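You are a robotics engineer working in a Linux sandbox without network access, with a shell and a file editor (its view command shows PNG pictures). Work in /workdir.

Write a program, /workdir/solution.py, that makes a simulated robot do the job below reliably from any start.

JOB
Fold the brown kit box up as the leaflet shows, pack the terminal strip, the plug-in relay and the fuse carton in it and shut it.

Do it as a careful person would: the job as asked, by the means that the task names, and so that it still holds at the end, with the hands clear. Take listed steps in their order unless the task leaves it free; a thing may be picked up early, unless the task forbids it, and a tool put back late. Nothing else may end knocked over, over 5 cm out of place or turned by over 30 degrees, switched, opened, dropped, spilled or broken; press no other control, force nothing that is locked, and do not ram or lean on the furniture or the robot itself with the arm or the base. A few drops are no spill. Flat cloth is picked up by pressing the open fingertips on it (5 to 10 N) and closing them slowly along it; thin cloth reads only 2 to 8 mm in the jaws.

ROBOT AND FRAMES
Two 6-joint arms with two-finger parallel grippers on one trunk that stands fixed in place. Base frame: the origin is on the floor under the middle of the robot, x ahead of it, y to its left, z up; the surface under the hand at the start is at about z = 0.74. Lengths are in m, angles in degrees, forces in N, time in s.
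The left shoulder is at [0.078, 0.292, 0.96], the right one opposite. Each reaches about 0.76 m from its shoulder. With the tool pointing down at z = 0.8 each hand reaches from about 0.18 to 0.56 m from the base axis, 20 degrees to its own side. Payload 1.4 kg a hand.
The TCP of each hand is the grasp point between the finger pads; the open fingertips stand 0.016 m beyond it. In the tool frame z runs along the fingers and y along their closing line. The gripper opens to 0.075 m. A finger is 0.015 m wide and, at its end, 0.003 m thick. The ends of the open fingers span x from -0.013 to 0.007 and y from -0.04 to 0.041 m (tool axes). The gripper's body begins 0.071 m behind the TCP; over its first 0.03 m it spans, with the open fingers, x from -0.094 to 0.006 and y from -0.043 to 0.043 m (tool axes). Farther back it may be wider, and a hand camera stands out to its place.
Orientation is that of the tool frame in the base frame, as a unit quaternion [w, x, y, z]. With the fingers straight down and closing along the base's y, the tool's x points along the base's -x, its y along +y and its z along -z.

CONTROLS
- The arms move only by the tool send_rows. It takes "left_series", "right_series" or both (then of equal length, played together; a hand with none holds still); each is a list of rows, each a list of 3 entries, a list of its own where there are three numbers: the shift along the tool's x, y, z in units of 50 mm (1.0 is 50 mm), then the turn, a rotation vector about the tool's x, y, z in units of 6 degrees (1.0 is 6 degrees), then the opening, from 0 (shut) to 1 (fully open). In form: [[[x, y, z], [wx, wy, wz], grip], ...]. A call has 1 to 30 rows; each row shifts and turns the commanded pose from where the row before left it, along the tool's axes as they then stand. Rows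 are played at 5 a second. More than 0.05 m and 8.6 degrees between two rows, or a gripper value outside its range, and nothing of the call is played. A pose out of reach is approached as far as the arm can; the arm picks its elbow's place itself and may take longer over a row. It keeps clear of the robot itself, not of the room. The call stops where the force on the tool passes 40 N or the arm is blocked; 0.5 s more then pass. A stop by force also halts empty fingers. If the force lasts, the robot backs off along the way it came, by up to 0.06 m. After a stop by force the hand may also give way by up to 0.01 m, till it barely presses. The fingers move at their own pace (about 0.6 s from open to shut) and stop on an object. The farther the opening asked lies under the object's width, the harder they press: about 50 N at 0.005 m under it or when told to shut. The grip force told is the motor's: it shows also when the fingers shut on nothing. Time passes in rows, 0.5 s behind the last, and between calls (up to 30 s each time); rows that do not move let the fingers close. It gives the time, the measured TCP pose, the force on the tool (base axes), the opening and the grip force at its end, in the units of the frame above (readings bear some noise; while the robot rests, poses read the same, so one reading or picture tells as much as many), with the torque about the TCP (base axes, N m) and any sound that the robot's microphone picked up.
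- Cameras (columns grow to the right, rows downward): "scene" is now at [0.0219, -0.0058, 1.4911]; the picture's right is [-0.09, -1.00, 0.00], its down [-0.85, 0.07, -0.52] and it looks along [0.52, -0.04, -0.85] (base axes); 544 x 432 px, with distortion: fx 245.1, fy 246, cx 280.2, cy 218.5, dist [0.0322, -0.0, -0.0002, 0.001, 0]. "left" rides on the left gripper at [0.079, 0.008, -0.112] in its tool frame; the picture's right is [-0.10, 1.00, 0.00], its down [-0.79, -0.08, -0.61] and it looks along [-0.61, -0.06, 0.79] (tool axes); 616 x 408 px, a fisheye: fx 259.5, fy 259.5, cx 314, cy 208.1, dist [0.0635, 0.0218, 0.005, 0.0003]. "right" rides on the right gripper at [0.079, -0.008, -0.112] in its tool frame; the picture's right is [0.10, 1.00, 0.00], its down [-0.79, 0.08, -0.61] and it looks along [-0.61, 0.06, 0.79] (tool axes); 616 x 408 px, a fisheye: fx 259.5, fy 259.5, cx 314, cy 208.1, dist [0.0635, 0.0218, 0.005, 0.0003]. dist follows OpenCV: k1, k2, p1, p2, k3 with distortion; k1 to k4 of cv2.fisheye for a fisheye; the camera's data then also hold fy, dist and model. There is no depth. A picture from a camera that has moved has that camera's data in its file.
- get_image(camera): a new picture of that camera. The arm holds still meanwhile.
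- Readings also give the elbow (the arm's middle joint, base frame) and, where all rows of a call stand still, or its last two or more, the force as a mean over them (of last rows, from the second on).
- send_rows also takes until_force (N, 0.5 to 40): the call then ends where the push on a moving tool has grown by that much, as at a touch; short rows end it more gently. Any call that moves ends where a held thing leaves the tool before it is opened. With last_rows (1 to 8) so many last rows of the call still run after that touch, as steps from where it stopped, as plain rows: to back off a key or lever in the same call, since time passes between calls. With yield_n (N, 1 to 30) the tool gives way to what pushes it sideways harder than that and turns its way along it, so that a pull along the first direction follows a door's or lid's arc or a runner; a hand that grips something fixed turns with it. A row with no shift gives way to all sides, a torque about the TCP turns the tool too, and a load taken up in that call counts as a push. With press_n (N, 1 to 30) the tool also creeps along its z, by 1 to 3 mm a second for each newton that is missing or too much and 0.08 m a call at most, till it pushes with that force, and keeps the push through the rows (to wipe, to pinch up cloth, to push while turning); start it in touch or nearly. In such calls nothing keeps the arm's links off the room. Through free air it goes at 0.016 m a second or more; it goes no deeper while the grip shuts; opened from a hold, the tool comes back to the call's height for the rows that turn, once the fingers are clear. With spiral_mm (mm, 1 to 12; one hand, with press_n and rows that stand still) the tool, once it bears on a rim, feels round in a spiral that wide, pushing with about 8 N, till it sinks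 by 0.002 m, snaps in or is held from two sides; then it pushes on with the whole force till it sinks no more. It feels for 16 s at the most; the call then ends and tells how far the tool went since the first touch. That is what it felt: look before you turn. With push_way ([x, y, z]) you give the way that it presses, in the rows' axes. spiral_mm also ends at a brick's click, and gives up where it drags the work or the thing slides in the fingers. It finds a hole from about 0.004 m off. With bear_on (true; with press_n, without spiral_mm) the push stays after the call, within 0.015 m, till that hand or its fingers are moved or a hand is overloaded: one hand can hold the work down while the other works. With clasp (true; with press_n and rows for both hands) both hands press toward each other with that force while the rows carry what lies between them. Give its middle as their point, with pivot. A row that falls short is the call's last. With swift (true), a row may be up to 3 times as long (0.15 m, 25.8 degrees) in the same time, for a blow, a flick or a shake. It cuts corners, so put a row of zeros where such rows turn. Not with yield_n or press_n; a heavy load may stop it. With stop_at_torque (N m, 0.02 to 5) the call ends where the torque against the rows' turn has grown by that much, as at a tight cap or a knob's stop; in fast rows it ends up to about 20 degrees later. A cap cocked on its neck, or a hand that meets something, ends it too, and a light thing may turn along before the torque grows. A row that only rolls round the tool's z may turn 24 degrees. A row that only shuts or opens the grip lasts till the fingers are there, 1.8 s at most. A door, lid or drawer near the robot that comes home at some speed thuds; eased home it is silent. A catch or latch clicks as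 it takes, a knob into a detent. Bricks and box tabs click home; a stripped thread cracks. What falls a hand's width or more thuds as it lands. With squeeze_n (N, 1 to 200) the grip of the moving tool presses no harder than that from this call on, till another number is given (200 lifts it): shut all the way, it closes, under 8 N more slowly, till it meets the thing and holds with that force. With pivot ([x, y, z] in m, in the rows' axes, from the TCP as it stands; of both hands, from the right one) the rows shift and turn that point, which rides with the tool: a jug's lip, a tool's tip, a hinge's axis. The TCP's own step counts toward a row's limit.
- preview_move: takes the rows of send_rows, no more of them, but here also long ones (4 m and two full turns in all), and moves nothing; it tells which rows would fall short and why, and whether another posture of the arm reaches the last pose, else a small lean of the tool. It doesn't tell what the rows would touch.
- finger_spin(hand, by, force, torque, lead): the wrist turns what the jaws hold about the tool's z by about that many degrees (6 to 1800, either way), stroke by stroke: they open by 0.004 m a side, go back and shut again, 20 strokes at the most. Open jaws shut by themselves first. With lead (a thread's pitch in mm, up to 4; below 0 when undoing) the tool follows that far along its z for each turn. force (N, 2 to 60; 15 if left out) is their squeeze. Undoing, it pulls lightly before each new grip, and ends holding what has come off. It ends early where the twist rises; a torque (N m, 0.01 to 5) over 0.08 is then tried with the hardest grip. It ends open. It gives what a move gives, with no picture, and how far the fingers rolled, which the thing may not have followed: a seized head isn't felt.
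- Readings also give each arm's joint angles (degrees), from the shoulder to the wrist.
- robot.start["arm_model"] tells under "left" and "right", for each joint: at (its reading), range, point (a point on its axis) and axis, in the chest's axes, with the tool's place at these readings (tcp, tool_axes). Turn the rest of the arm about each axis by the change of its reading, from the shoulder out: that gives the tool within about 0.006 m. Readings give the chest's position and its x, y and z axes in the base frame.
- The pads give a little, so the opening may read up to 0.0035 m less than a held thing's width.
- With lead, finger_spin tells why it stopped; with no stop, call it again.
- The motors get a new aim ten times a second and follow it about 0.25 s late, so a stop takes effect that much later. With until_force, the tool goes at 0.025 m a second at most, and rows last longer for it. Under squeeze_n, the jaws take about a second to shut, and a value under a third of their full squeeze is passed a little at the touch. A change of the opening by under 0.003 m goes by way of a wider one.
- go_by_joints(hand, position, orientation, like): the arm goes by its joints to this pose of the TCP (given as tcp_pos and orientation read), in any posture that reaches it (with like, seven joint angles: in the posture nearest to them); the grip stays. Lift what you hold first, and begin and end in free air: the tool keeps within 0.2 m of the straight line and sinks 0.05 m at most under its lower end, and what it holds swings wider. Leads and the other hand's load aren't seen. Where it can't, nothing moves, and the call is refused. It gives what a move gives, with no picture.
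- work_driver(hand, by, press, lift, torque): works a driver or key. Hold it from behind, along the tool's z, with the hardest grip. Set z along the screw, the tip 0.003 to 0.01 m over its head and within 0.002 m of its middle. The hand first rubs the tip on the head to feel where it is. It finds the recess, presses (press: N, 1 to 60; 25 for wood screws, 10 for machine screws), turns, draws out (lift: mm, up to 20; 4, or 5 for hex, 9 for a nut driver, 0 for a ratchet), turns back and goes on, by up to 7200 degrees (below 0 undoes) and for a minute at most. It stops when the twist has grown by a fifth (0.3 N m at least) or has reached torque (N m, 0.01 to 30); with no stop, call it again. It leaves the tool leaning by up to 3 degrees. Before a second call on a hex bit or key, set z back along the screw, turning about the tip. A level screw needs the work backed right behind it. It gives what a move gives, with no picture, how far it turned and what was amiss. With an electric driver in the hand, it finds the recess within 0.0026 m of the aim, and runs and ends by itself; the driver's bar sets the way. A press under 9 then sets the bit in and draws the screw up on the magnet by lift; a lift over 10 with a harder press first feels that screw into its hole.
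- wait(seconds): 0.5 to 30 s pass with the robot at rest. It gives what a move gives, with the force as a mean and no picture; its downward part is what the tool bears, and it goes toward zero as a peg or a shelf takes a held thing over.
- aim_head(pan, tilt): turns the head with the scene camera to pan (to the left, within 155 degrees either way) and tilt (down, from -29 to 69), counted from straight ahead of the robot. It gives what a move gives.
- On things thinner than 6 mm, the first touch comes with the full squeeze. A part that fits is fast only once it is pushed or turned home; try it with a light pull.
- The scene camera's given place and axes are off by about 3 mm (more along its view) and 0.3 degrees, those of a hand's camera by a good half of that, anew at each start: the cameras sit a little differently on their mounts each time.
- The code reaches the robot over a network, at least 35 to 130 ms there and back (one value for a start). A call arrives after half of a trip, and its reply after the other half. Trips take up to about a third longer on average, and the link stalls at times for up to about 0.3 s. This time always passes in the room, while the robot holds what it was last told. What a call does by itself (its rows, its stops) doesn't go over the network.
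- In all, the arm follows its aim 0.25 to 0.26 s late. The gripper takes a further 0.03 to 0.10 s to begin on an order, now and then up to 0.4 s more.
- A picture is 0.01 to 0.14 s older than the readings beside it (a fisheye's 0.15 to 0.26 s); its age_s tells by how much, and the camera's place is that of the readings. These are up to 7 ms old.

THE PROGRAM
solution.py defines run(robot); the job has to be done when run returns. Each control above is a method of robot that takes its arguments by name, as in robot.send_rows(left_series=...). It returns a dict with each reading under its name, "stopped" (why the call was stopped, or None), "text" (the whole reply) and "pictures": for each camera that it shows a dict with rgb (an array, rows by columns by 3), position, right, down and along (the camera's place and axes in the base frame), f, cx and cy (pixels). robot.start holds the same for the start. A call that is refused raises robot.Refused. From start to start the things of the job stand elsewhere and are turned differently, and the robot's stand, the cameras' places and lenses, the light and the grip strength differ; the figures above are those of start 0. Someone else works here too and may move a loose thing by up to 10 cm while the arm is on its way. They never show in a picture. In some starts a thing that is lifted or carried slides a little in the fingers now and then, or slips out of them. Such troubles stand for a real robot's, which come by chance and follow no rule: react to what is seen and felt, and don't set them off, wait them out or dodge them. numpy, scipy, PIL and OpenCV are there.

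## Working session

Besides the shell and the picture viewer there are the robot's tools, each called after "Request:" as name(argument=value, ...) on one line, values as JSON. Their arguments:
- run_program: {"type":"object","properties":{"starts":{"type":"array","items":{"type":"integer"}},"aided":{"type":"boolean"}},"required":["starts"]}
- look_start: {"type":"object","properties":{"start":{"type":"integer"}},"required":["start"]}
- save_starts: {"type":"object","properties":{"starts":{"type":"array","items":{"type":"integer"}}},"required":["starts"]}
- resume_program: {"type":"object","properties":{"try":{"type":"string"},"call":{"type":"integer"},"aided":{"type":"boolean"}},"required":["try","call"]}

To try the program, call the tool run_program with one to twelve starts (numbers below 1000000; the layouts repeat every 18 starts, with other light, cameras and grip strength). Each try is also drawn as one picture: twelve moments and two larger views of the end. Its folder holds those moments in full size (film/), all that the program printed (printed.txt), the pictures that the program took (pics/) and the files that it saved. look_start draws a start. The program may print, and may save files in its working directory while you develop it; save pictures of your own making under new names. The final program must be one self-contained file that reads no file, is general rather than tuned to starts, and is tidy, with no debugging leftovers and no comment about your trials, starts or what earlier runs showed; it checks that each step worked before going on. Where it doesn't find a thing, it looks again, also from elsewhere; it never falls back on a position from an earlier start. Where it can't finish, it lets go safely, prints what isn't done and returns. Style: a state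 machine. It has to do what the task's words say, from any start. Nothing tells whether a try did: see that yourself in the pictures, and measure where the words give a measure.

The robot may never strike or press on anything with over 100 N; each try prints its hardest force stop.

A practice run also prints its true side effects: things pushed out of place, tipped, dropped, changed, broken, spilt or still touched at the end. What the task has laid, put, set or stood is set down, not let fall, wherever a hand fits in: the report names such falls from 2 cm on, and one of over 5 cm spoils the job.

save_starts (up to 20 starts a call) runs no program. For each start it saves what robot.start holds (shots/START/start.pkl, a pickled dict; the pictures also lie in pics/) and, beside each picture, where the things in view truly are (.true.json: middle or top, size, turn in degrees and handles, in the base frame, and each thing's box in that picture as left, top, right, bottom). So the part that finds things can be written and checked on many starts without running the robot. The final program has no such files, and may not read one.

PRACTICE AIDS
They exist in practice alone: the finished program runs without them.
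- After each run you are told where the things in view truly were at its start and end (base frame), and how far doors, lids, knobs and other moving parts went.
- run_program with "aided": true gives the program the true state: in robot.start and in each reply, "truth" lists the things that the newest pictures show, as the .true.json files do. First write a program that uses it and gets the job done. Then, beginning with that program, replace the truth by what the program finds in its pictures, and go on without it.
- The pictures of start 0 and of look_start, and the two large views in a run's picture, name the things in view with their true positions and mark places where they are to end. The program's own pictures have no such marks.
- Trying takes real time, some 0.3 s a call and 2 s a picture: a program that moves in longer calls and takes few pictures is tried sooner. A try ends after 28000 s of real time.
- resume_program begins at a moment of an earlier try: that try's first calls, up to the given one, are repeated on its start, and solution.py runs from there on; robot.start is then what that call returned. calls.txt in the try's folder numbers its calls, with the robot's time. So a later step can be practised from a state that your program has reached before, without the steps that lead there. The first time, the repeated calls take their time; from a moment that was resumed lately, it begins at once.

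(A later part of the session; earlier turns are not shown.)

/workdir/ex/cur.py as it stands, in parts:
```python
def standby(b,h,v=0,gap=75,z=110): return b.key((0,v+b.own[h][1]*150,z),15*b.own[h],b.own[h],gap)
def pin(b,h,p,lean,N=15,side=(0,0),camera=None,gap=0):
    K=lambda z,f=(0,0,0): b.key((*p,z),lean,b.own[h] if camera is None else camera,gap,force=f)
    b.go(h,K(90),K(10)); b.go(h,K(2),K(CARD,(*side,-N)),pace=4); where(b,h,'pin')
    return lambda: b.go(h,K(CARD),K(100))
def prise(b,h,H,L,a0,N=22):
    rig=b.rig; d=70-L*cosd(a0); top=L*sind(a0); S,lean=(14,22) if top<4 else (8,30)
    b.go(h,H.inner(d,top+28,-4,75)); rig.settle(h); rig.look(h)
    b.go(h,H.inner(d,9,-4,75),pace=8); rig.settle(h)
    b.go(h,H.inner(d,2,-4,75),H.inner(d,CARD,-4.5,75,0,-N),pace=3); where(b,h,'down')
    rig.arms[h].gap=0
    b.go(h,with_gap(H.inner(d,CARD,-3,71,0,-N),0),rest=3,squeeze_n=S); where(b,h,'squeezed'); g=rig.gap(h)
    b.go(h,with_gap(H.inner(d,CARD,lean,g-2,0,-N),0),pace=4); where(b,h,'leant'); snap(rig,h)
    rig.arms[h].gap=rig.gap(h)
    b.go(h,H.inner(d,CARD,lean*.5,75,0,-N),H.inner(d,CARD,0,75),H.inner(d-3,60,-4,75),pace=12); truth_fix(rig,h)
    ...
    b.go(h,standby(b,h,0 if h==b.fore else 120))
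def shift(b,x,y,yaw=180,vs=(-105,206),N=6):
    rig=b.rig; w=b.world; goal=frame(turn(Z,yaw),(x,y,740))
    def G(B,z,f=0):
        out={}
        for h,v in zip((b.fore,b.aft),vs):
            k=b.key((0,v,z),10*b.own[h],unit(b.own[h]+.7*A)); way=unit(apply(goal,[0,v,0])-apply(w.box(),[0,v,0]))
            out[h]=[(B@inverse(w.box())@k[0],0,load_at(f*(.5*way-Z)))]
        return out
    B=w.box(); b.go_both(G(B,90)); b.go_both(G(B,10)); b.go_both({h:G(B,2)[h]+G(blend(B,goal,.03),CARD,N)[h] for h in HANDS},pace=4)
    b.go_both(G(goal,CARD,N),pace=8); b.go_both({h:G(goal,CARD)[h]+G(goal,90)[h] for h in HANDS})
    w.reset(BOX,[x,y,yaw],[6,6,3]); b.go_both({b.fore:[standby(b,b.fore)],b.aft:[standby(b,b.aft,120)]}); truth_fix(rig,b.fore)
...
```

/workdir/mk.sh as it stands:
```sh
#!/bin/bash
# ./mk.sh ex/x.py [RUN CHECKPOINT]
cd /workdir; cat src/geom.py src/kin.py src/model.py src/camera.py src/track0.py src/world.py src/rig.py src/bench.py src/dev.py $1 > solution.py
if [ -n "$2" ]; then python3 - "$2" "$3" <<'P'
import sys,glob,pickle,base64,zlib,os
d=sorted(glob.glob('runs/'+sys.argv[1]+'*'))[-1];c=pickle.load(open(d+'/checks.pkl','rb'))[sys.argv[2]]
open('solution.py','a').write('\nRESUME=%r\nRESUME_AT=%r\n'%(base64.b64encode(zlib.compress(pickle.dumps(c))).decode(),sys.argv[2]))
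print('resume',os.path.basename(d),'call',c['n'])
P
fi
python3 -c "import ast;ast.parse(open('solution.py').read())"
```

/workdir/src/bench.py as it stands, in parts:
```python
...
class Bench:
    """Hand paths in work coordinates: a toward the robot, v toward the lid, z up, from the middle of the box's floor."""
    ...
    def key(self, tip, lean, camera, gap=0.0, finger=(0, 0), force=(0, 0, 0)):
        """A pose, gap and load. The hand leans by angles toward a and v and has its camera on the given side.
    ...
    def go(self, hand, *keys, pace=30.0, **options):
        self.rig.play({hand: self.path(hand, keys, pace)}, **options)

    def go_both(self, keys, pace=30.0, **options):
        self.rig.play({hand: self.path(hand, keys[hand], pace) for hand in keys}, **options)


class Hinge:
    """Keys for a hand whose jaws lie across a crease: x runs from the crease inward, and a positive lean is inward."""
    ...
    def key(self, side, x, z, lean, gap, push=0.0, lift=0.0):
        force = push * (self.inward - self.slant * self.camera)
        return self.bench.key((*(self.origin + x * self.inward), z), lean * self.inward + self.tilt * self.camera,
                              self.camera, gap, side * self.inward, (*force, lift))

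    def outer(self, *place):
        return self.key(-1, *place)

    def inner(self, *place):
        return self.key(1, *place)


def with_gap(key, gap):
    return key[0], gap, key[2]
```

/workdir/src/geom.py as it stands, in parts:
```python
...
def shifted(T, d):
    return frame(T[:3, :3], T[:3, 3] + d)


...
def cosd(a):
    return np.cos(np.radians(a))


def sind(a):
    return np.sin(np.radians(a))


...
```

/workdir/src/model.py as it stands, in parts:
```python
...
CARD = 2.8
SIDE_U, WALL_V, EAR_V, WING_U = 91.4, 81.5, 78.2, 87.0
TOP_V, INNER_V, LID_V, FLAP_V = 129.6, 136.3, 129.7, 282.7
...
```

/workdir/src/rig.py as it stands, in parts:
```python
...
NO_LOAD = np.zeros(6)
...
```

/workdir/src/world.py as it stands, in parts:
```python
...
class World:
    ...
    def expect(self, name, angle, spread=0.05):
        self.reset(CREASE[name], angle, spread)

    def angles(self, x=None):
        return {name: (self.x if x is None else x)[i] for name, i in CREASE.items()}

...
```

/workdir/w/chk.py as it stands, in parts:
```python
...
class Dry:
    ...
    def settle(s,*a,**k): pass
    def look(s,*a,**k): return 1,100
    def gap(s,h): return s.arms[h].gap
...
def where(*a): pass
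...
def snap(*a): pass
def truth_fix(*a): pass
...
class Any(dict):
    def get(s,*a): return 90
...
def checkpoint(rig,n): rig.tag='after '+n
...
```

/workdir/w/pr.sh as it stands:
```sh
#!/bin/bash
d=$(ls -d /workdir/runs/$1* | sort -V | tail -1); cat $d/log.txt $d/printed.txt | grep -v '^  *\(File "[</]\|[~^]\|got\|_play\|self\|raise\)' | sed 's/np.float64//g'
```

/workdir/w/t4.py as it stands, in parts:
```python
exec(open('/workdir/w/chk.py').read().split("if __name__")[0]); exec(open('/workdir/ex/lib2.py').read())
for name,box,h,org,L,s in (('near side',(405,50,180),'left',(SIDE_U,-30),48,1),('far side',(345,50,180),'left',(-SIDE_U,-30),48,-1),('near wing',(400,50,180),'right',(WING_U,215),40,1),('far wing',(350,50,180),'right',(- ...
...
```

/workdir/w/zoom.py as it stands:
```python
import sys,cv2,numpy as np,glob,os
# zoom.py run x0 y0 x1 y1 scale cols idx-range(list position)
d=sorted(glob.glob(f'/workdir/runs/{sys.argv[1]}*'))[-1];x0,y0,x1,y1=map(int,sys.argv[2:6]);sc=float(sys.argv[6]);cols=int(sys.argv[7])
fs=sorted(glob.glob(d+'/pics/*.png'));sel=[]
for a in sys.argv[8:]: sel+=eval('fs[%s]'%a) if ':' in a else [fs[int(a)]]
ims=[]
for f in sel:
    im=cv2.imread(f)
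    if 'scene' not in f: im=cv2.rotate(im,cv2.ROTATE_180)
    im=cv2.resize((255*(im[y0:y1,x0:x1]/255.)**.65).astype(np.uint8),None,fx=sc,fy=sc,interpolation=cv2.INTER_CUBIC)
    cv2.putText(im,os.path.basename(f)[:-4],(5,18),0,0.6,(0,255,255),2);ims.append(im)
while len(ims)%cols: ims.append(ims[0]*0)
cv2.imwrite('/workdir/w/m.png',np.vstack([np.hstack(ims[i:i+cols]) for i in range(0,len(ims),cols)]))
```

```bash
cd /workdir; python3 - <<'E'
s=open('ex/lib2.py').read()
a=s.index('def prise('); b=s.index('def shift(')
s=s[:a]+'''def prise(b,h,H,L,a0,N=22,leans=(22,30),S=(13,9)):
    rig=b.rig; d=70-L*cosd(a0); top=L*sind(a0); k=int(top>4); lean=leans[k]; P=3
    b.go(h,H.inner(d,top+28,-4,75)); rig.settle(h); rig.look(h)
    b.go(h,H.inner(d,9,-4,75),pace=8); rig.settle(h)
    b.go(h,H.inner(d,2,-4,75),H.inner(d,CARD,-4.5,75,0,-N),pace=3)
    rig.arms[h].gap=0
    b.go(h,with_gap(H.inner(d,CARD,-3,71,P,-N),0),rest=3,squeeze_n=S[k]); where(b,h,'squeezed'); g=rig.gap(h)
    b.go(h,with_gap(H.inner(d,CARD,lean,g-2,P,-N),0),pace=4); where(b,h,'leant'); snap(rig,h)
    rig.arms[h].gap=rig.gap(h)
    b.go(h,H.inner(d,CARD,lean*.5,75,0,-N),H.inner(d,CARD,0,75),H.inner(d-3,60,-4,75),pace=12); truth_fix(rig,h)
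def bite(H,L,a,lean,e,down=2,push=0,at=(0,0)):
    s=min(a-lean,90)
    x=-L*cosd(a)-1.4*sind(a)-e*sind(lean); z=0.4+L*sind(a)-1.4*cosd(a)-e*cosd(lean)
    g=(e*cosd(s)+CARD)/sind(s); k=H.outer(x+at[0],max(z+at[1],0),lean,min(75,g),push,-down)
    return with_gap(k,float(np.clip(g-6,0,75)))
def grab(b,h,H,L,a0):
    rig=b.rig; l0=np.clip(a0-33,-20,-4); ez=L*sind(a0); e=min(ez/cosd(l0),0.55*L); x0=-L*cosd(a0)-1.4*sind(a0)-e*sind(l0); z0=max(ez-e*cosd(l0)-1,0)
    g0=min(75,(e*cosd(a0-l0)+CARD)/sind(a0-l0)+18)
    b.go(h,H.outer(x0-8,ez+24,l0,g0)); rig.settle(h); rig.look(h)
    b.go(h,H.outer(x0-8,z0+4,l0,g0),pace=8); rig.settle(h)
    f=-3*(z0<1)
    b.go(h,H.outer(x0-7,z0,l0,g0,0,f),H.outer(x0,z0,l0,g0-14,0,f),pace=4,squeeze_n=50); where(b,h,f'bite e {e:.1f} lean {l0:.0f}')
    return l0,e
def moved(k,dx): return shifted(k[0],dx*X),k[1],k[2]
def clamp(b,h,H,L,a0,hold,x_top,x_end):
    rig=b.rig; l0,e=grab(b,h,H,L,a0); last=e>17; top=137 if last else min(105,30+4.5*e); x=b.world.x[0]
    d1,d2=(x_top-x,x_end-x) if last else (0,0)
    b.go(h,*[moved(bite(H,L,a,max(l0,a-90),e),d1*np.clip((a-85)/40,0,1)) for a in list(np.arange(a0+5,top,8))+[top]],pace=7); where(b,h,'top'); snap(rig,h)
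    rig.robot.wait(seconds=hold if last else 2)
    back=85 if last else 0.7*top
    b.go(h,*[moved(bite(H,L,a,max(l0,a-90),e,1),d1+(d2-d1)*(top-a)/(top-back)) for a in np.linspace(top,back,7)[1:]],pace=9); where(b,h,'back')
    b.world.x[0]+=d2; l1=max(l0,back-90); x1=-L*cosd(back)-(12 if last else 24)
    b.go(h,H.outer(x1,L*sind(back)-e,l1,45),H.outer(x1,L+25,l1,45),pace=12); truth_fix(rig,h)
def fold(b,h,origin,inward,camera,tilts,L,name,x_top,x_end,hold=30):
    for i in range(7):
        a=b.world.angles()[name]
        if a>70: break
        if L*sind(a)<9: prise(b,h,Hinge(b,origin,inward,camera,tilts[0]),L,a)
        else: clamp(b,h,Hinge(b,origin,inward,camera,tilts[1]),L,a,hold,x_top,x_end)
    b.go(h,standby(b,h,0 if h==b.fore else 120))
def ears(b,t,hold=25):
    h,o=(b.fore,b.aft) if t<0 else (b.aft,b.fore); rig=b.rig
    b.go(h,standby(b,h,t*60,0))
    free=pin(b,o,(0,-t*50),30*b.own[o],20,camera=A)
    for s in (-1,1):
        name=('front ear' if t<0 else 'back ear',s*b.near); side=b.world.angles()['side',s*b.near]; u=SIDE_U+42/np.tan(np.radians(side))
        def K(th,z=26,off=0,f=1,r=38):
            n=np.array([s*cosd(th),t*sind(th)]); p=np.array([s*u,t*EAR_V])+r*np.array([-s*sind(th),t*cosd(th)])+n*(off+7*abs(cosd(th))+10*sind(th))
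            return b.key((*p,z),28*b.own[h],b.own[h],force=(*(-n*f*(.027*th+.4)),0))
        b.go(h,K(0,80,14,0)); rig.settle(h); rig.look(h)
        b.go(h,K(0,26,14,0),pace=15)
        b.go(h,*[K(th) for th in range(0,136,15)],pace=8); where(b,h,'swept'); snap(rig,h); rig.robot.wait(seconds=hold); snap(rig,h)
        b.go(h,*[K(th,f=.5) for th in (120,100,80)],K(65,26,5,0),K(65,85,5,0),pace=12); truth_fix(rig,h)
    free(); b.go_both({b.fore:[standby(b,b.fore)],b.aft:[standby(b,b.aft,120)]})
def stages(rig,items,stop=None):
    names=[n for n,f in items]; at=globals().get('RESUME_AT')
    for n,f in items[names.index(at)+1 if at in names else 0:]:
        f(); checkpoint(rig,n)
        if n==stop: break
'''+s[b:]
open('ex/lib2.py','w').write(s)
E
cat > ex/e13.py <<'E'
@guarded
def run(rig,w):
    b=Bench(rig); h,o=b.fore,b.aft
    side=lambda s,xt,xe: fold(b,h,(s*SIDE_U,-30),-s*A,-V,(12,20),48,('side',s*b.near),xt,xe)
    def front():
        for i in range(3):
            an=w.angles(); a=an['top']+an['inner']+an['front']
            if a>11: break
            prise(b,h,Hinge(b,(18,-INNER_V+3),V,A,0),49.2,a,leans=(38,42),S=(10,8))
    stages(rig,[('at1',None),('side1',lambda:side(1,340,385)),('fears',lambda:ears(b,-1)),('bears',lambda:ears(b,1)),('fprise',front)])
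E
cat ex/lib2.py ex/e13.py > ex/cur.py; ./mk.sh ex/cur.py 037 at1
cat > /tmp/d.py <<'E'
exec(open('/workdir/ex/lib2.py').read())
def run(rig,w):
    b=Bench(rig); h,o=b.fore,b.aft
    for s in (1,-1): w.expect(('side',s),81)
    rig.tag='side'; clamp(b,h,Hinge(b,(SIDE_U,-30),-A,-V,20),48,35,1,340,385);b.go(h,standby(b,h))
    rig.tag='fe'; ears(b,-1); rig.tag='be'; ears(b,1); rig.tag='fr'
    prise(b,h,Hinge(b,(18,-INNER_V+3),V,A,0),49.2,0,leans=(38,42),S=(10,8))
E
python3 w/chk.py /tmp/d.py "[(405,50,180)]" all
```

```text
resume 037_start1 call 133
(405, 50, 180)
   side room l 13 (array([141., -30.,  18.]), array([ 33.,  59.,  82.,  75.,  54., -63.]))
   side body l 59 [114. -30.  24.]
   side hands 249 [ 85. -30.  66.]
   fe room l 26 (array([ 119., -116.,   28.]), array([ 23.,   7., 149.,  12.,  64., -64.]))
   fe body l 40 [ 119. -116.   42.]
   fe hands 70 [-63. -60.  28.]
   fe room r 30 (array([ 46., 325., 135.]), array([  8.,  13., 110.,  58.,  85., -42.]))
   fe body r 117 [ 0. 50. 11.]
   be room r 32 (array([-119.,  116.,   82.]), array([ 23.,  50.,  67.,  52.,  64., -64.]))
   be body r 40 [119. 116.  42.]
   be hands 70 [-63.  60.  28.]
   be room l 37 (array([   1., -119.,  108.]), array([ 17.,  25., 101.,  51.,  71., -45.]))
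   be body l 117 [ -0. -50.  11.]
   fr room l 20 (array([  18., -112.,    4.]), array([ 35.,  60.,  76.,  68., 120.,  42.]))
   fr body l 99 [  18. -150.    2.]
   fr hands 161 [  18. -112.    4.]
```

Request:
resume_program(try="037_start1", call=133, aided=true)

```text
start 1: the program ran to its end; ended at 513 s after 143 calls; force stops 0; side effects: none; picture: runs/038_start1/film.png
truly, at the start (base frame, m): brown kit box middle [0.376, 0.073, 0.741], turned -179.0 degrees; terminal strip middle [0.473, 0.29, 0.75], turned 171.0 degrees; brown kit box inside top [0.376, 0.071, 0.743], turned -179.0 degrees; plug-in relay middle [0.428, 0.355, 0.75], turned -50.0 degrees; fuse carton middle [0.4, -0.413, 0.75], turned -79.0 degrees; brown kit box right back ear middle [0.263, -0.035, 0.741], turned to 0.0 degrees (shut 90.0, open 0.0); brown kit box right lid wing middle [0.275, -0.139, 0.741], turned to 0.0 degrees (shut 90.0, open 0.0); brown kit box back wall middle [0.378, -0.033, 0.741], turned to -0.0 degrees (shut 90.0, open 0.0); brown kit box lid middle [0.38, -0.134, 0.741], turned to 0.0 degrees (shut 90.0, open 0.0); brown kit box right side middle [0.26, 0.07, 0.741], turned to 0.0 degrees (shut 90.0, open 0.0); brown kit box lid flap middle [0.382, -0.23, 0.741], turned to 0.0 degrees (shut 90.0, open 0.0); brown kit box left lid wing middle [0.486, -0.134, 0.741], turned to 0.0 degrees (shut 90.0, open 0.0); brown kit box left back ear middle [0.493, -0.03, 0.741], turned to 0.0 degrees (shut 90.0, open 0.0); brown kit box right front ear middle [0.258, 0.178, 0.741], turned to -0.0 degrees (shut 90.0, open 0.0); brown kit box left side middle [0.491, 0.075, 0.741], turned to 0.0 degrees (shut 90.0, open 0.0); brown kit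 box front wall middle [0.373, 0.178, 0.741], turned to -0.0 degrees (shut 90.0, open 0.0)
truly, at the end (base frame, m): brown kit box middle [0.389, 0.061, 0.742], turned -177.0 degrees; terminal strip middle [0.473, 0.29, 0.75], turned 171.0 degrees; brown kit box inside top [0.389, 0.059, 0.743], turned -177.0 degrees; plug-in relay middle [0.428, 0.355, 0.75], turned -50.0 degrees; fuse carton middle [0.4, -0.413, 0.75], turned -79.0 degrees; brown kit box inner wall middle [0.382, 0.22, 0.748], turned to -1.4 degrees (shut 90.0, open 0.0); brown kit box wall top middle [0.383, 0.194, 0.742], turned to 13.9 degrees (shut 90.0, open 0.0); brown kit box front wall middle [0.384, 0.166, 0.741], turned to 0.0 degrees (shut 90.0, open 0.0); brown kit box right front ear middle [0.289, 0.164, 0.765], turned to 0.4 degrees (shut 90.0, open 0.0); brown kit box lid flap middle [0.403, -0.241, 0.742], turned to 0.1 degrees (shut 90.0, open 0.0); brown kit box left front ear middle [0.484, 0.173, 0.764], turned to 0.4 degrees (shut 90.0, open 0.0); brown kit box lid middle [0.398, -0.145, 0.741], turned to 0.0 degrees (shut 90.0, open 0.0); brown kit box left lid wing middle [0.504, -0.144, 0.742], turned to 1.1 degrees (shut 90.0, open 0.0); brown kit box right lid wing middle [0.293, -0.153, 0.742], turned to 0.3 degrees (shut 90.0, open 0.0); brown kit box right side middle [0.293, 0.056, 0.765], turned to 79.5 degrees (shut 90.0, open 0.0); brown kit box left side middle [0.489, 0.065, 0.764], turned to 68.7 degrees (shut 90.0, open 0.0)
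truly, parts that move: brown kit box right back ear turns from 90 (shut) to 0 (open) degrees: 0 at the start, -1.9 to 11.5 on the way, 1.6 at the end; brown kit box right lid wing turns from 90 (shut) to 0 (open) degrees: 0 at the start, 0 to 0.3 on the way, 0.3 at the end; brown kit box back wall turns from 90 (shut) to 0 (open) degrees: -0 at the start, -1.4 to 1.5 on the way, 0 at the end; brown kit box lid turns from 90 (shut) to 0 (open) degrees: 0 at the start, -0.2 to 0.1 on the way, 0 at the end; brown kit box right side turns from 90 (shut) to 0 (open) degrees: 0 at the start, 0 to 133.7 on the way, 79.5 at the end; brown kit box lid flap turns from 90 (shut) to 0 (open) degrees: 0 at the start, 0 to 0.2 on the way, 0.1 at the end; brown kit box left lid wing turns from 90 (shut) to 0 (open) degrees: 0 at the start, 0 to 1.3 on the way, 1.1 at the end; brown kit box left back ear turns from 90 (shut) to 0 (open) degrees: 0 at the start, -3.2 to 157.8 on the way, 94.5 at the end
```

```bash
cd /workdir; w/pr.sh
```

```text
#139 squeezed left tip [ 75.2 -33.3   1.8] off [ 5.8 -3.3 -2.2] gap 65.2 q [ 46  27 127  15  81 -42]
#140 leant left tip [ 74.9 -35.2   1.5] off [ 5.5 -5.2 -3.3] gap 61.3 q [ 37  42 100  49  66 -51]
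#141  left truth ([0.396, 0.051, 0.741], 180.0, 0) {'s+': 34.4, 'be+': 0.9}
#143  left truth ([0.397, 0.051, 0.741], 180.0, 0) {'s+': 11.2, 'be+': 0.9}
#158 bite e 9.9 lean -20 left tip [139.  -34.8   2.8] off [ 3.6 -4.8  0.2] gap 25.5 q [ 54  17 148 -13  92 -39]
#159 top left tip [103.8 -33.5  37.4] off [ 1.  -3.5 -1.7] gap 8.1 q [ 48  12 141   0  86 -43]
#160  left truth ([0.422, 0.052, 0.748], -179.0, 4) {'back': 1.1, 's+': 34.4, 'be+': 0.9, 'w-': 0.8}
#162 back left tip [113.7 -29.3  32.8] off [-4.8  0.7  2.1] gap 7.6 q [ 52  12 146  -7  92 -40]
#164  left truth ([0.419, 0.051, 0.742], -179.0, 0) {'s+': 15.5, 'be+': 0.8, 'w-': 0.9}
#175 bite e 13.4 lean -18 left tip [137.  -33.1   2.8] off [ 3.1 -3.1  0.3] gap 29.7 q [ 49  19 143  -9  88 -42]
#176 top left tip [ 89.3 -31.8  36.6] off [-3.2 -1.8 -0.1] gap 7.6 q [ 37  24 121  21  73 -49]
#177  left truth ([0.443, 0.052, 0.743], -178.0, 1) {'s+': 63.5, 'be+': 0.8, 'w-': 1.1}
#179 back left tip [107.2 -30.4  32.4] off [-2.9 -0.4  0.1] gap 6.2 q [ 47  15 139  -3  88 -43]
#181  left truth ([0.435, 0.054, 0.742], -178.0, 0) {'s+': 33.4, 'be+': 0.8, 'w-': 1.1}
#190 bite e 26.4 lean -4 left tip [134.  -31.3   3. ] off [ 3.6 -1.3  1.1] gap 43.4 q [ 38  26 128   8  75 -47]
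#191 top left tip [162.1 -28.8  15.8] off [-10.3   5.3  -3.4] gap 2.5 q [ 31  57  84  69  50 -61]
#192  left truth ([0.364, 0.042, 0.744], 178.0, 1) {'back': 1.5, 's+': 133.3, 'be+': -1.9, 's-': 80.6, 'w-': 1.3}
#194 back left tip [147.7 -35.7  21.3] off [ 1.8 -3.5 -2.3] gap 2.5 q [ 42  19 134   9  76 -43]
#196  left truth ([0.385, 0.058, 0.742], -178.0, 0) {'s+': 79.5, 'be+': -1.4, 'w-': 1.3}
== checkpoint side1 at call 199
#202 pin right tip [ 0.7 51.7  2.2] off [ 0.7  1.7 -2.1] gap 0.0 q [31 49 95 20 64 32]
#208 swept left tip [-92.7 -48.4  41.9] off [-30.1  11.5  13.6] gap 0.0 q [ 19  38 100  23  62 -65]
#209  left truth ([0.384, 0.057, 0.741], -178.0, 0) {'inner': 0.9, 's+': 79.5, 'be+': -1.4, 's-': 93.9, 'be-': -1.1, 'w-': 1.3}
#211  left truth ([0.384, 0.057, 0.741], -178.0, 0) {'inner': 0.9, 's+': 79.4, 'be+': -1.3, 's-': 93.1, 'be-': -1.1, 'w-': 1.2}
#213  left truth ([0.383, 0.057, 0.741], -178.0, 0) {'inner': 0.9, 's+': 79.4, 'be+': -1.3, 's-': 81.4, 'be-': -1.1, 'w-': 1.2}
#221 swept left tip [ 92.5 -58.5  25.2] off [28.6  1.3 -3.2] gap 0.0 q [ 30  18 135  14  61 -52]
#222  left truth ([0.384, 0.057, 0.742], -178.0, 0) {'inner': 1.1, 's+': 105.7, 'fe+': 6.0, 'be+': -1.3, 's-': 81.4, 'be-': -1.1, 'w-': 1.2}
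#224  left truth ([0.384, 0.056, 0.741], -178.0, 0) {'inner': 1.1, 's+': 106.3, 'fe+': 0.7, 'be+': -1.3, 's-': 81.4, 'be-': -1.0, 'w-': 1.2}
#226  left truth ([0.386, 0.057, 0.741], -179.0, 0) {'inner': 1.0, 's+': 79.5, 'be+': -1.3, 's-': 81.3, 'be-': -1.0, 'w-': 1.2}
== checkpoint fears at call 230
#233 pin left tip [  1.  -51.8  -0.4] off [ 1.  -1.8 -4.7] gap 0.0 q [ 15  42 109  19  60  21]
#239 swept right tip [-82.8  44.1  40.4] off [-20.4 -15.7  12.1] gap 0.0 q [ 34  48  81  28  66 -55]
#240  right truth ([0.386, 0.057, 0.741], -179.0, 0) {'inner': 1.0, 's+': 79.5, 's-': 68.5, 'be-': 156.3, 'w-': 1.2}
#242  right truth ([0.386, 0.057, 0.741], -179.0, 0) {'inner': 0.9, 's+': 79.5, 's-': 68.5, 'be-': 157.8, 'w-': 1.1}
#244  right truth ([0.386, 0.057, 0.741], -179.0, 0) {'inner': 0.9, 's+': 79.5, 's-': 68.7, 'be-': 94.6, 'w-': 1.1}
#251 swept right tip [93.  60.6 24.3] off [29.2  0.8 -4.1] gap 0.0 q [ 46  30 117  16  66 -42]
#252  right truth ([0.387, 0.057, 0.742], -179.0, 0) {'front': 0.7, 'inner': 0.9, 'back': -1.4, 's+': 104.7, 'be+': 11.5, 's-': 68.7, 'be-': 94.6}
#254  right truth ([0.387, 0.058, 0.742], -179.0, 0) {'inner': 0.9, 's+': 105.9, 'be+': 7.0, 's-': 68.7, 'be-': 94.5}
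#256  right truth ([0.389, 0.057, 0.741], -177.0, 0) {'inner': 0.9, 's+': 79.5, 'be+': 1.6, 's-': 68.7, 'be-': 94.5}
== checkpoint bears at call 260
#270 squeezed left tip [  17.7 -114.4    1.7] off [-0.3 -1.9 -1.2] gap 65.5 q [ 13  36 113  30  86  17]
#271 leant left tip [  20.  -110.3    1.6] off [ 2.   2.2 -3.1] gap 59.1 q [ 30  54  85  63 118  42]
#272  left truth ([0.389, 0.061, 0.742], -177.0, 0) {'top': 38.8, 'inner': 14.8, 's+': 79.5, 's-': 68.7, 'w-': 1.1}
#274  left truth ([0.389, 0.061, 0.742], -177.0, 0) {'top': 13.9, 'inner': -1.4, 's+': 79.5, 's-': 68.7, 'w-': 1.1}
== checkpoint fprise at call 276
```

```bash
cd /workdir; ls runs/038_start1/pics/*.png | wc -l; python3 w/zoom.py 038 90 30 530 408 0.9 4 -23:-3
```

```text
41
```

View /workdir/w/m.png

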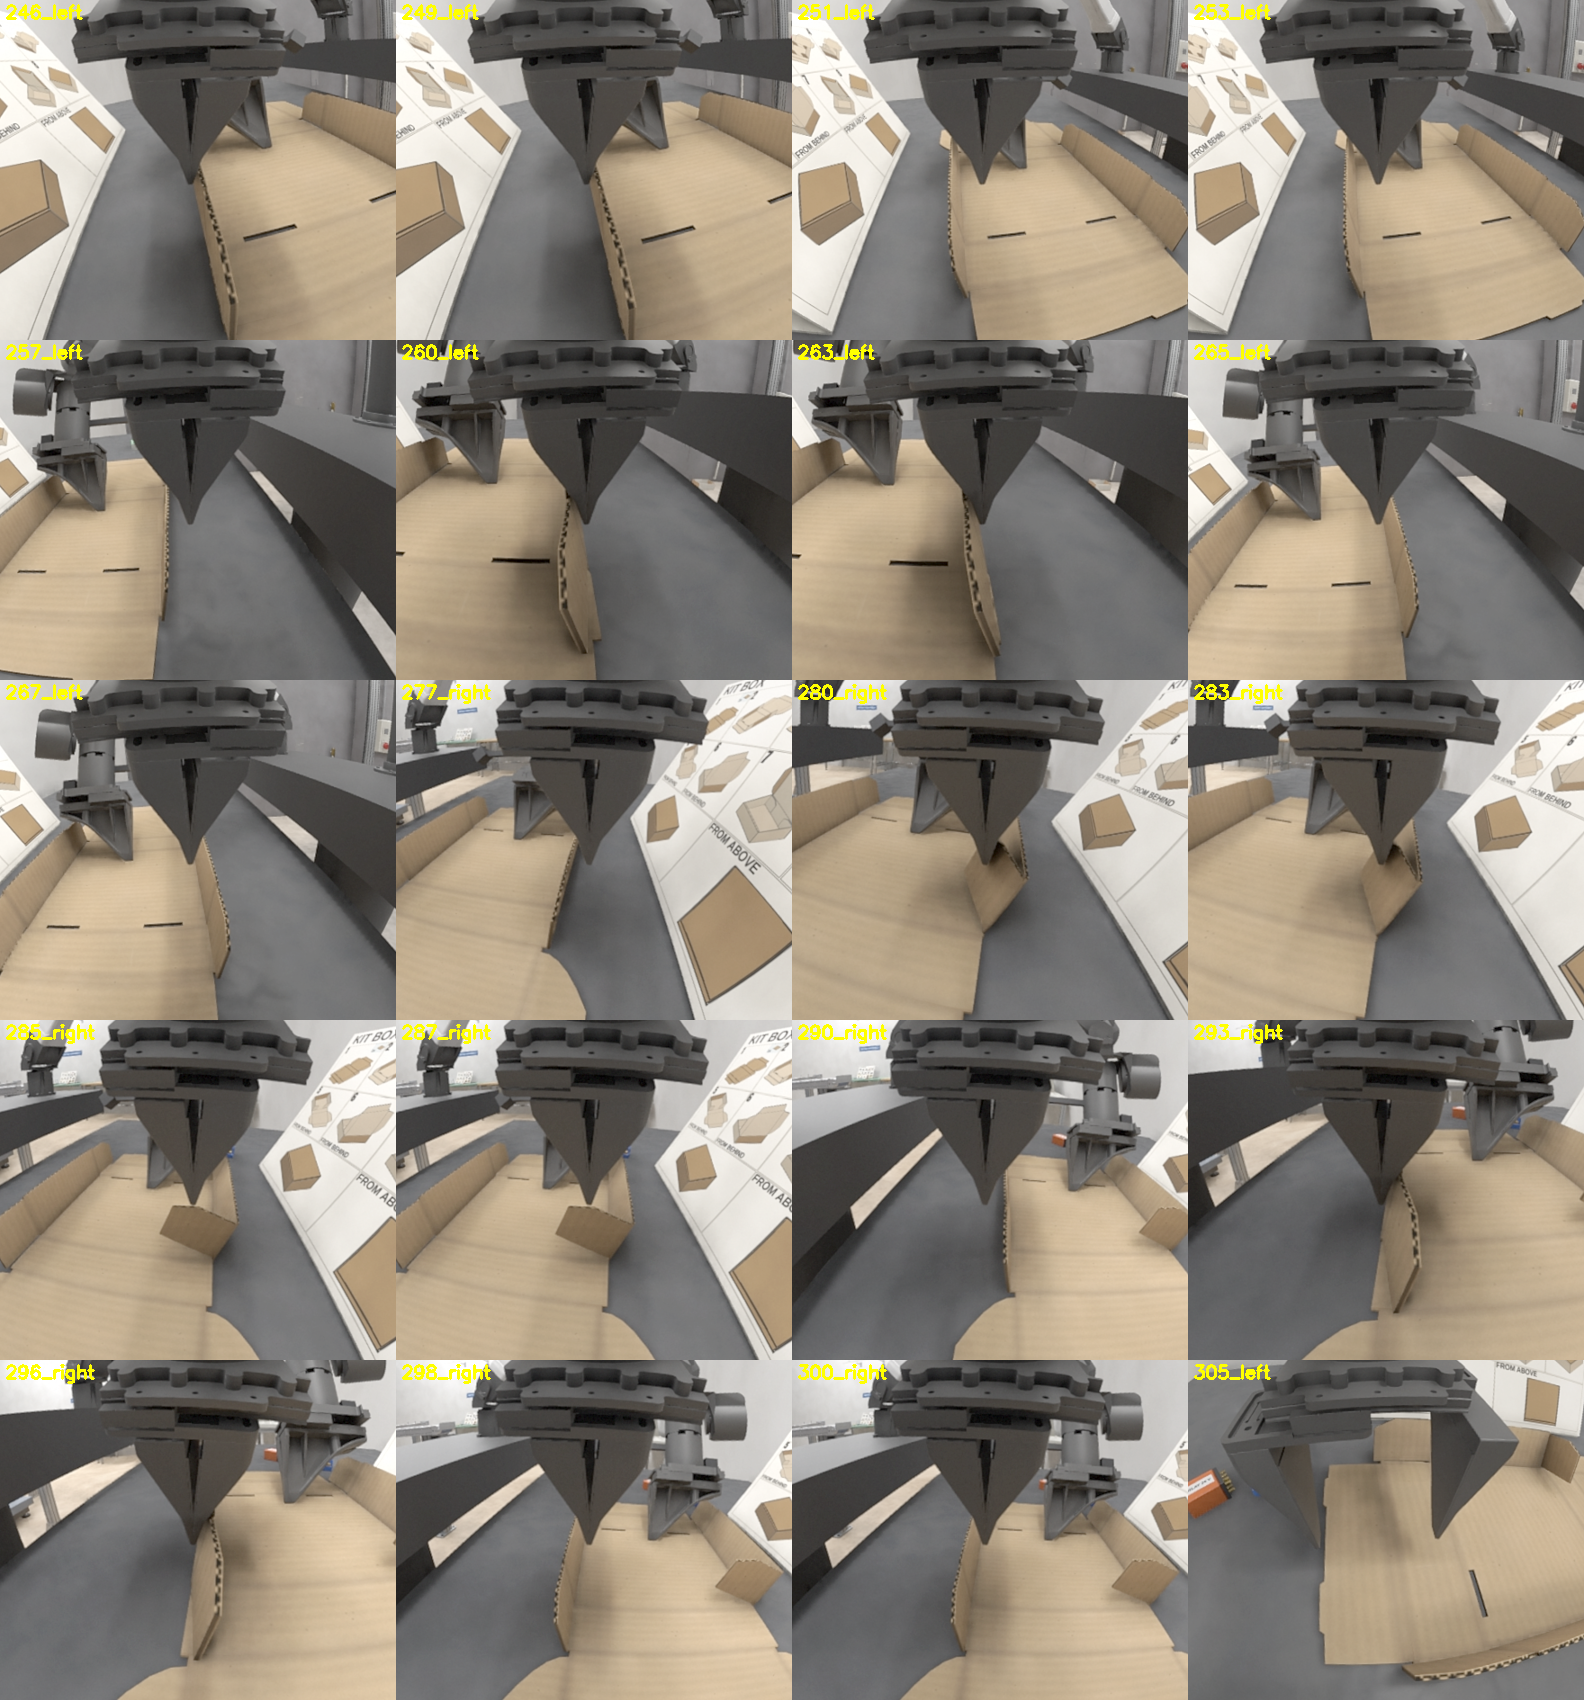

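```bash
cd /workdir; python3 - <<'E'
s=open('ex/lib2.py').read()
a=s.index('def ears('); b=s.index('def stages(')
s=s[:a]+'''def ears(b,t,hold=15,top=140):
    h,o=(b.fore,b.aft) if t<0 else (b.aft,b.fore); rig=b.rig
    b.go(h,standby(b,h,t*60,30))
    free=pin(b,o,(0,-t*72),28*b.own[o],18,camera=A)
    for s in (-1,1):
        name=('front ear' if t<0 else 'back ear',s*b.near); side=b.world.angles()['side',s*b.near]; out=38/np.tan(np.radians(side)); r=36 if s<0 else 27; th0=25 if s>0 else 0
        way=lambda th: np.array([-s*sind(th),t*cosd(th)])
        def K(th,gap,z=27,du=0,hand=None):
            p=np.array([s*(SIDE_U+du),t*EAR_V])+r*way(th)
            return b.key((*p,z),(0,0),-s*way(th if hand is None else hand),gap)
        b.go(h,K(0,36,95,out,th0)); rig.settle(h); rig.look(h)
        b.go(h,K(0,36,27,out,th0),pace=15); where(b,h,'astride')
        b.go(h,K(th0,0,27,out/2),rest=2,squeeze_n=50); where(b,h,'shut')
        b.go(h,*[K(th,0) for th in range(th0+15,top,15)],K(top,0),pace=10); where(b,h,'swept'); snap(rig,h); rig.robot.wait(seconds=hold)
        b.go(h,*[K(th,0) for th in (120,100,85)],pace=12); b.go(h,K(85,30),rest=1); b.go(h,K(85,30,95)); truth_fix(rig,h)
    free(); b.go_both({b.fore:[standby(b,b.fore)],b.aft:[standby(b,b.aft,120)]})
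def chain(a,t): return np.array([54.8-48.1*cosd(a)-6.7*cosd(a+t),48.1*sind(a)+6.7*sind(a+t)])
def raise_front(b,hold=30):
    h,o=b.fore,b.aft; rig=b.rig; an=b.world.angles(); L=46.2; u=14
    free=pin(b,o,(u,72),28*V,22,side=(0,-3),camera=A)
    at=chain(an['front'],an['top']); p0=an['front']+an['top']+an['inner']; H=Hinge(b,(u,-INNER_V),V,A,0)
    l0,e=grab(b,h,H,L,p0,at)
    keys=[]
    for a,p,f,dn in ((4,p0+8,0,1),(10,p0+18,0,0),(20,45,.5,-1),(32,58,1,-1.5),(45,70,2,-1.5),(58,82,3.5,-1),(70,95,5,0),(82,107,6,0),(93,118,7,1)):
        keys.append(bite(H,L,p,max(l0,p-90),e,dn,f,chain(a,(p-a)*.7)))
    for i,j in ((0,4),(4,7),(7,9)): b.go(h,*keys[i:j],pace=7); where(b,h,'front'); snap(rig,h)
    rig.robot.wait(seconds=hold); snap(rig,h)
    back=[bite(H,L,p,max(l0,p-90),e,0,f,chain(a,(p-a)*.7)) for a,p,f in ((80,102,4),(68,88,2),(55,75,0))]
    b.go(h,*back,pace=9); k=back[-1]; b.go(h,with_gap(k,40),rest=1); b.go(h,(shifted(k[0],40*Z),40,NO_LOAD)); truth_fix(rig,h)
'''+s[b:]
s=s.replace('''def grab(b,h,H,L,a0):
    rig=b.rig; l0=np.clip(a0-33,-20,-4); ez=L*sind(a0); e=min(ez/cosd(l0),0.55*L); x0=-L*cosd(a0)''','''def grab(b,h,H,L,a0,at=(0,0)):
    rig=b.rig; l0=np.clip(a0-33,-20,-4); ez=at[1]+L*sind(a0); e=min(ez/cosd(l0),0.55*L); x0=at[0]-L*cosd(a0)''').replace("if L*sind(a)<9:","if L*sind(a)<12.5:")
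open('ex/lib2.py','w').write(s)
E
sed -i "s/('fprise',front)\])/('fprise',front),('fraise',lambda:raise_front(b))])/" ex/e13.py
cat ex/lib2.py ex/e13.py > ex/cur.py; ./mk.sh ex/cur.py 038 side1
cat > /tmp/d.py <<'E'
exec(open('/workdir/ex/lib2.py').read())
def run(rig,w):
    b=Bench(rig); h,o=b.fore,b.aft
    for s in (1,-1): w.expect(('side',s),81)
    w.expect('top',13)
    rig.tag='fe'; ears(b,-1); rig.tag='be'; ears(b,1); rig.tag='fr'
    raise_front(b)
E
python3 w/chk.py /tmp/d.py "[(385,55,180)]" all
```

```text
resume 038_start1 call 199
(385, 55, 180)
   fe room l 24 (array([ -97., -114.,   95.]), array([ 22.,  46.,  69.,  64.,  90., -68.]))
   fe body l 56 [ 65. -78.  27.]
   fe hands 42 [ 71. -61.  27.]
   fe room r 30 (array([ 46., 328., 134.]), array([  8.,  14., 110.,  58.,  85., -41.]))
   fe body r 117 [-0. 72. 11.]
   be room r 1 (array([-97., 114.,  95.]), array([ 34.,  64.,  36.,  80.,  90., -56.]))
   be body r 56 [65. 78. 27.]
   be hands 42 [71. 61. 27.]
   be room l 37 (array([   1., -120.,  107.]), array([ 15.,  25., 100.,  51.,  70., -40.]))
   be body l 117 [  0. -72.  11.]
   fr room r 38 (array([  3., 240., 108.]), array([ 17.,  21., 105.,  50.,  74., -59.]))
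   fr body r 103 [14. 72. 11.]
   fr hands 74 [ 14. -66.  86.]
   fr room l 10 (array([ 14., -61.,  86.]), array([ 37.,  51.,  68.,  78., 112.,  41.]))
   fr body l 103 [  14. -164.    8.]
```

```bash
cd /workdir; sed -i "s/pin(b,o,(0,-t\*72)/pin(b,o,(0,-t*108)/; s/K(0,36,95,out,th0)/K(0,36,72,out,th0)/; s/K(85,30,95)/K(85,30,75)/; s/pin(b,o,(u,72)/pin(b,o,(20,60)/" ex/lib2.py; cat ex/lib2.py ex/e13.py > ex/cur.py; ./mk.sh ex/cur.py 038 side1;python3 w/chk.py /tmp/d.py "[(385,55,180)]"
```

```text
resume 038_start1 call 199
(385, 55, 180)
   be room r 6 (array([-97., 114.,  72.]), array([ 34.,  64.,  41.,  75.,  90., -56.]))
```

Request:
resume_program(try="038_start1", call=199, aided=true)

```text
start 1: the program ran to its end; ended at 518 s after 107 calls; force stops 0; side effects: kit box is still touched; kit box inner is still touched; picture: runs/039_start1/film.png
truly, at the start (base frame, m): brown kit box middle [0.376, 0.073, 0.741], turned -179.0 degrees; terminal strip middle [0.473, 0.29, 0.75], turned 171.0 degrees; brown kit box inside top [0.376, 0.071, 0.743], turned -179.0 degrees; plug-in relay middle [0.428, 0.355, 0.75], turned -50.0 degrees; fuse carton middle [0.4, -0.413, 0.75], turned -79.0 degrees; brown kit box right back ear middle [0.263, -0.035, 0.741], turned to 0.0 degrees (shut 90.0, open 0.0); brown kit box right lid wing middle [0.275, -0.139, 0.741], turned to 0.0 degrees (shut 90.0, open 0.0); brown kit box back wall middle [0.378, -0.033, 0.741], turned to -0.0 degrees (shut 90.0, open 0.0); brown kit box lid middle [0.38, -0.134, 0.741], turned to 0.0 degrees (shut 90.0, open 0.0); brown kit box right side middle [0.26, 0.07, 0.741], turned to 0.0 degrees (shut 90.0, open 0.0); brown kit box lid flap middle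 [0.382, -0.23, 0.741], turned to 0.0 degrees (shut 90.0, open 0.0); brown kit box left lid wing middle [0.486, -0.134, 0.741], turned to 0.0 degrees (shut 90.0, open 0.0); brown kit box left back ear middle [0.493, -0.03, 0.741], turned to 0.0 degrees (shut 90.0, open 0.0); brown kit box right front ear middle [0.258, 0.178, 0.741], turned to -0.0 degrees (shut 90.0, open 0.0); brown kit box left side middle [0.491, 0.075, 0.741], turned to 0.0 degrees (shut 90.0, open 0.0); brown kit box front wall middle [0.373, 0.178, 0.741], turned to -0.0 degrees (shut 90.0, open 0.0)
truly, at the end (base frame, m): brown kit box middle [0.381, 0.044, 0.741], turned -176.0 degrees; terminal strip middle [0.473, 0.29, 0.75], turned 171.0 degrees; brown kit box inside top [0.381, 0.042, 0.743], turned -176.0 degrees; plug-in relay middle [0.428, 0.355, 0.75], turned -50.0 degrees; brown kit box inner wall middle [0.375, 0.121, 0.818], turned to 6.2 degrees (shut 90.0, open 0.0); brown kit box back wall middle [0.389, -0.061, 0.741], turned to 0.0 degrees (shut 90.0, open 0.0); brown kit box right back ear middle [0.317, -0.043, 0.77], turned to 82.8 degrees (shut 90.0, open 0.0); brown kit box wall top middle [0.374, 0.131, 0.792], turned to 24.0 degrees (shut 90.0, open 0.0); brown kit box front wall middle [0.375, 0.129, 0.765], turned to 82.0 degrees (shut 90.0, open 0.0); brown kit box right front ear middle [0.308, 0.118, 0.771], turned to 87.6 degrees (shut 90.0, open 0.0); brown kit box left back ear middle [0.458, -0.033, 0.771], turned to 80.8 degrees (shut 90.0, open 0.0); brown kit box right side middle [0.285, 0.037, 0.765], turned to 78.6 degrees (shut 90.0, open 0.0); brown kit box left front ear middle [0.443, 0.128, 0.771], turned to 87.4 degrees (shut 90.0, open 0.0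); brown kit box left side middle [0.477, 0.051, 0.765], turned to 77.5 degrees (shut 90.0, open 0.0); brown kit box lid middle [0.396, -0.162, 0.741], turned to -0.0 degrees (shut 90.0, open 0.0); brown kit box right lid wing middle [0.291, -0.173, 0.742], turned to 0.3 degrees (shut 90.0, open 0.0)
truly, parts that move: brown kit box right back ear turns from 90 (shut) to 0 (open) degrees: 0 at the start, -1.9 to 139.5 on the way, 82.8 at the end; brown kit box right lid wing turns from 90 (shut) to 0 (open) degrees: 0 at the start, 0 to 0.3 on the way, 0.3 at the end; brown kit box back wall turns from 90 (shut) to 0 (open) degrees: -0 at the start, -0.6 to 2 on the way, 0 at the end; brown kit box lid turns from 90 (shut) to 0 (open) degrees: 0 at the start, -0.3 to 0.1 on the way, -0 at the end; brown kit box right side turns from 90 (shut) to 0 (open) degrees: 0 at the start, 0 to 133.7 on the way, 78.6 at the end; brown kit box lid flap turns from 90 (shut) to 0 (open) degrees: 0 at the start, 0 to 0.2 on the way, 0.1 at the end; brown kit box left lid wing turns from 90 (shut) to 0 (open) degrees: 0 at the start, 0 to 1.3 on the way, 1.1 at the end; brown kit box left back ear turns from 90 (shut) to 0 (open) degrees: 0 at the start, -1.1 to 136.5 on the way, 80.8 at the end
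```

```bash
cd /workdir; w/pr.sh
```

```text
#202 pin right tip [  2.3 111.2   1.3] off [ 2.3  3.2 -2.9] gap 0.0 q [ 24  45 101  22  65  25]
#208 astride left tip [ -97.2 -113.5   26.7] off [ 0.2  0.7 -0.3] gap 33.0 q [ 22  50  79  49  88 -65]
#209 shut left tip [ -90.9 -114.5   25.9] off [ 3.5 -0.3 -1.1] gap 2.2 q [ 22  50  80  50  88 -64]
#211 swept left tip [-58.9 -60.5  26.5] off [ 9.4 -9.8 -0.5] gap 2.5 q [20 49 81 50 89 67]
#212  left truth ([0.381, 0.055, 0.742], -176.0, 0) {'be+': -1.4, 's-': 86.5, 'fe-': 128.4, 'be-': -1.1, 'w-': 1.3}
#217  left truth ([0.38, 0.055, 0.741], -175.0, 0) {'be+': -1.3, 's-': 81.6, 'fe-': 77.9, 'be-': -1.1, 'w-': 1.2}
#224 astride left tip [  99.3 -106.    25.7] off [ 0.9 -0.8 -1.3] gap 33.0 q [ 25  15 139  25  88  96]
#225 shut left tip [  79.3 -101.5   27.8] off [-4.3  1.1  0.8] gap 2.2 q [ 23  17 136  26  88  95]
#226 swept left tip [ 74.3 -55.   26.1] off [ 0.3  2.5 -0.9] gap 2.2 q [ 40  31 113  35  88  -3]
#227  left truth ([0.38, 0.054, 0.741], -175.0, 0) {'s+': 88.0, 'fe+': 139.3, 'be+': -1.3, 'be-': -1.1, 'w-': 1.2}
#232  left truth ([0.38, 0.054, 0.741], -175.0, 0) {'s+': 79.7, 'fe+': 83.2, 'be+': -1.3, 'be-': -1.0, 'w-': 1.2}
== checkpoint fears at call 236
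#239 pin left tip [   2.5 -111.6   -0.8] off [ 2.5 -3.6 -5.1] gap 0.0 q [  8  37 118  18  61  15]
#247 astride right tip [-97.9 114.5  30.1] off [-0.9  0.3  3.1] gap 33.3 q [ 35  67  44  67  90 -59]
#248 shut right tip [-91.2 111.8  29.5] off [ 3.  -2.4  2.5] gap 2.2 q [ 36  66  46  66  90 -59]
#250 swept right tip [-66.6  55.   28.7] off [1.7 4.3 1.7] gap 2.2 q [34 64 51 64 90 75]
#251  right truth ([0.382, 0.054, 0.742], -175.0, 0) {'s+': 79.6, 'fe+': 83.1, 's-': 89.9, 'fe-': 77.8, 'be-': 135.1, 'w-': 1.2}
#256  right truth ([0.381, 0.054, 0.741], -175.0, 0) {'s+': 79.6, 'fe+': 83.1, 's-': 81.8, 'fe-': 77.7, 'be-': 81.3, 'w-': 1.1}
#263 astride right tip [ 98.9 104.3  27.8] off [ 0.6 -0.9  0.8] gap 33.0 q [ 40  26 121  32  90 100]
#264 shut right tip [ 82.3 101.6  30.1] off [-1.2 -1.1  3.1] gap 2.2 q [ 38  28 117  33  89  99]
#265 swept right tip [74.  53.3 30.1] off [-0.  -4.2  3.1] gap 2.2 q [51 44 88 45 90 -3]
#266  right truth ([0.379, 0.055, 0.741], -176.0, 0) {'s+': 87.5, 'fe+': 83.1, 'be+': 139.2, 's-': 81.7, 'fe-': 77.7, 'be-': 81.2}
#271  right truth ([0.379, 0.055, 0.741], -176.0, 0) {'s+': 79.9, 'fe+': 83.0, 'be+': 83.2, 's-': 81.7, 'fe-': 77.6, 'be-': 81.2}
== checkpoint bears at call 275
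#287 squeezed left tip [  17.3 -114.7    1.3] off [-0.7 -2.2 -1.7] gap 65.5 q [ 14  34 116  28  86  20]
#288 leant left tip [  19.4 -111.4    1. ] off [ 1.4  1.1 -3.6] gap 58.8 q [ 32  53  88  64 117  45]
#289  left truth ([0.379, 0.057, 0.742], -176.0, 0) {'top': 37.7, 'inner': 14.7, 's+': 79.9, 'fe+': 83.0, 's-': 81.7, 'fe-': 77.6, 'w-': 1.1}
#291  left truth ([0.379, 0.056, 0.742], -176.0, 0) {'top': 13.1, 'inner': -1.4, 's+': 79.8, 'fe+': 83.0, 's-': 81.7, 'fe-': 77.6, 'w-': 1.1}
== checkpoint fprise at call 293
#295 pin right tip [22.  61.3 -0.3] off [ 2.   1.3 -4.5] gap 0.0 q [ 32  45 101  20  66  30]
#300 bite e 11.6 lean -20 left tip [  14.8 -179.3    2.2] off [ 0.8 -1.6  1.2] gap 28.3 q [  2  32 121  23  69   8]
   !! call 301 stopped stopped in row 8 (left hand): the held thing left the tool; the commanded pose is now the measured one
#302 front left tip [  15.8 -147.8   61. ] off [1.8 0.5 1.4] gap 2.2 q [  5  24 119  33  69  12]
#303  left truth ([0.378, 0.059, 0.744], -175.0, 2) {'front': 11.7, 'top': 39.1, 'inner': 16.4, 'back': 2.0, 's+': 79.8, 'fe+': 82.7, 'be+': 82.9, 's-': 81.6, 'fe-': 77.4, 'be-': 81.0}
#304 front left tip [ 16.8 -91.7  89.1] off [2.8 4.9 2. ] gap 2.2 q [ 25  29 101  51  92  31]
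#305  left truth ([0.38, 0.048, 0.742], -176.0, 0) {'front': 57.1, 'top': 29.1, 'inner': 9.0, 's+': 79.8, 'fe+': 82.6, 'be+': 82.8, 's-': 78.9, 'fe-': 80.7, 'be-': 80.8}
   !! call 306 left hand out of reach, approached as far as the arm can row 5 (row 5: the arm would meet the other arm; short by 0.004 m and 1.0 degrees)
40,385)),('fears',lambda:ears(b,-1)),('bears',lambda:ears(b,1)),('fprise',front),('fraise',lambda:raise_front(b))])
  File "solution.py", line 941, in raise_front
    for i,j in ((0,4),(4,7),(7,9)): b.go(h,*keys[i:j],pace=7); where(b,h,'front'); snap(rig,h)
  File "solution.py", line 681, in go
  File "solution.py", line 776, in _logged
  File "solution.py", line 599, in play
<run_path>.Hindered: a pose is out of reach
```

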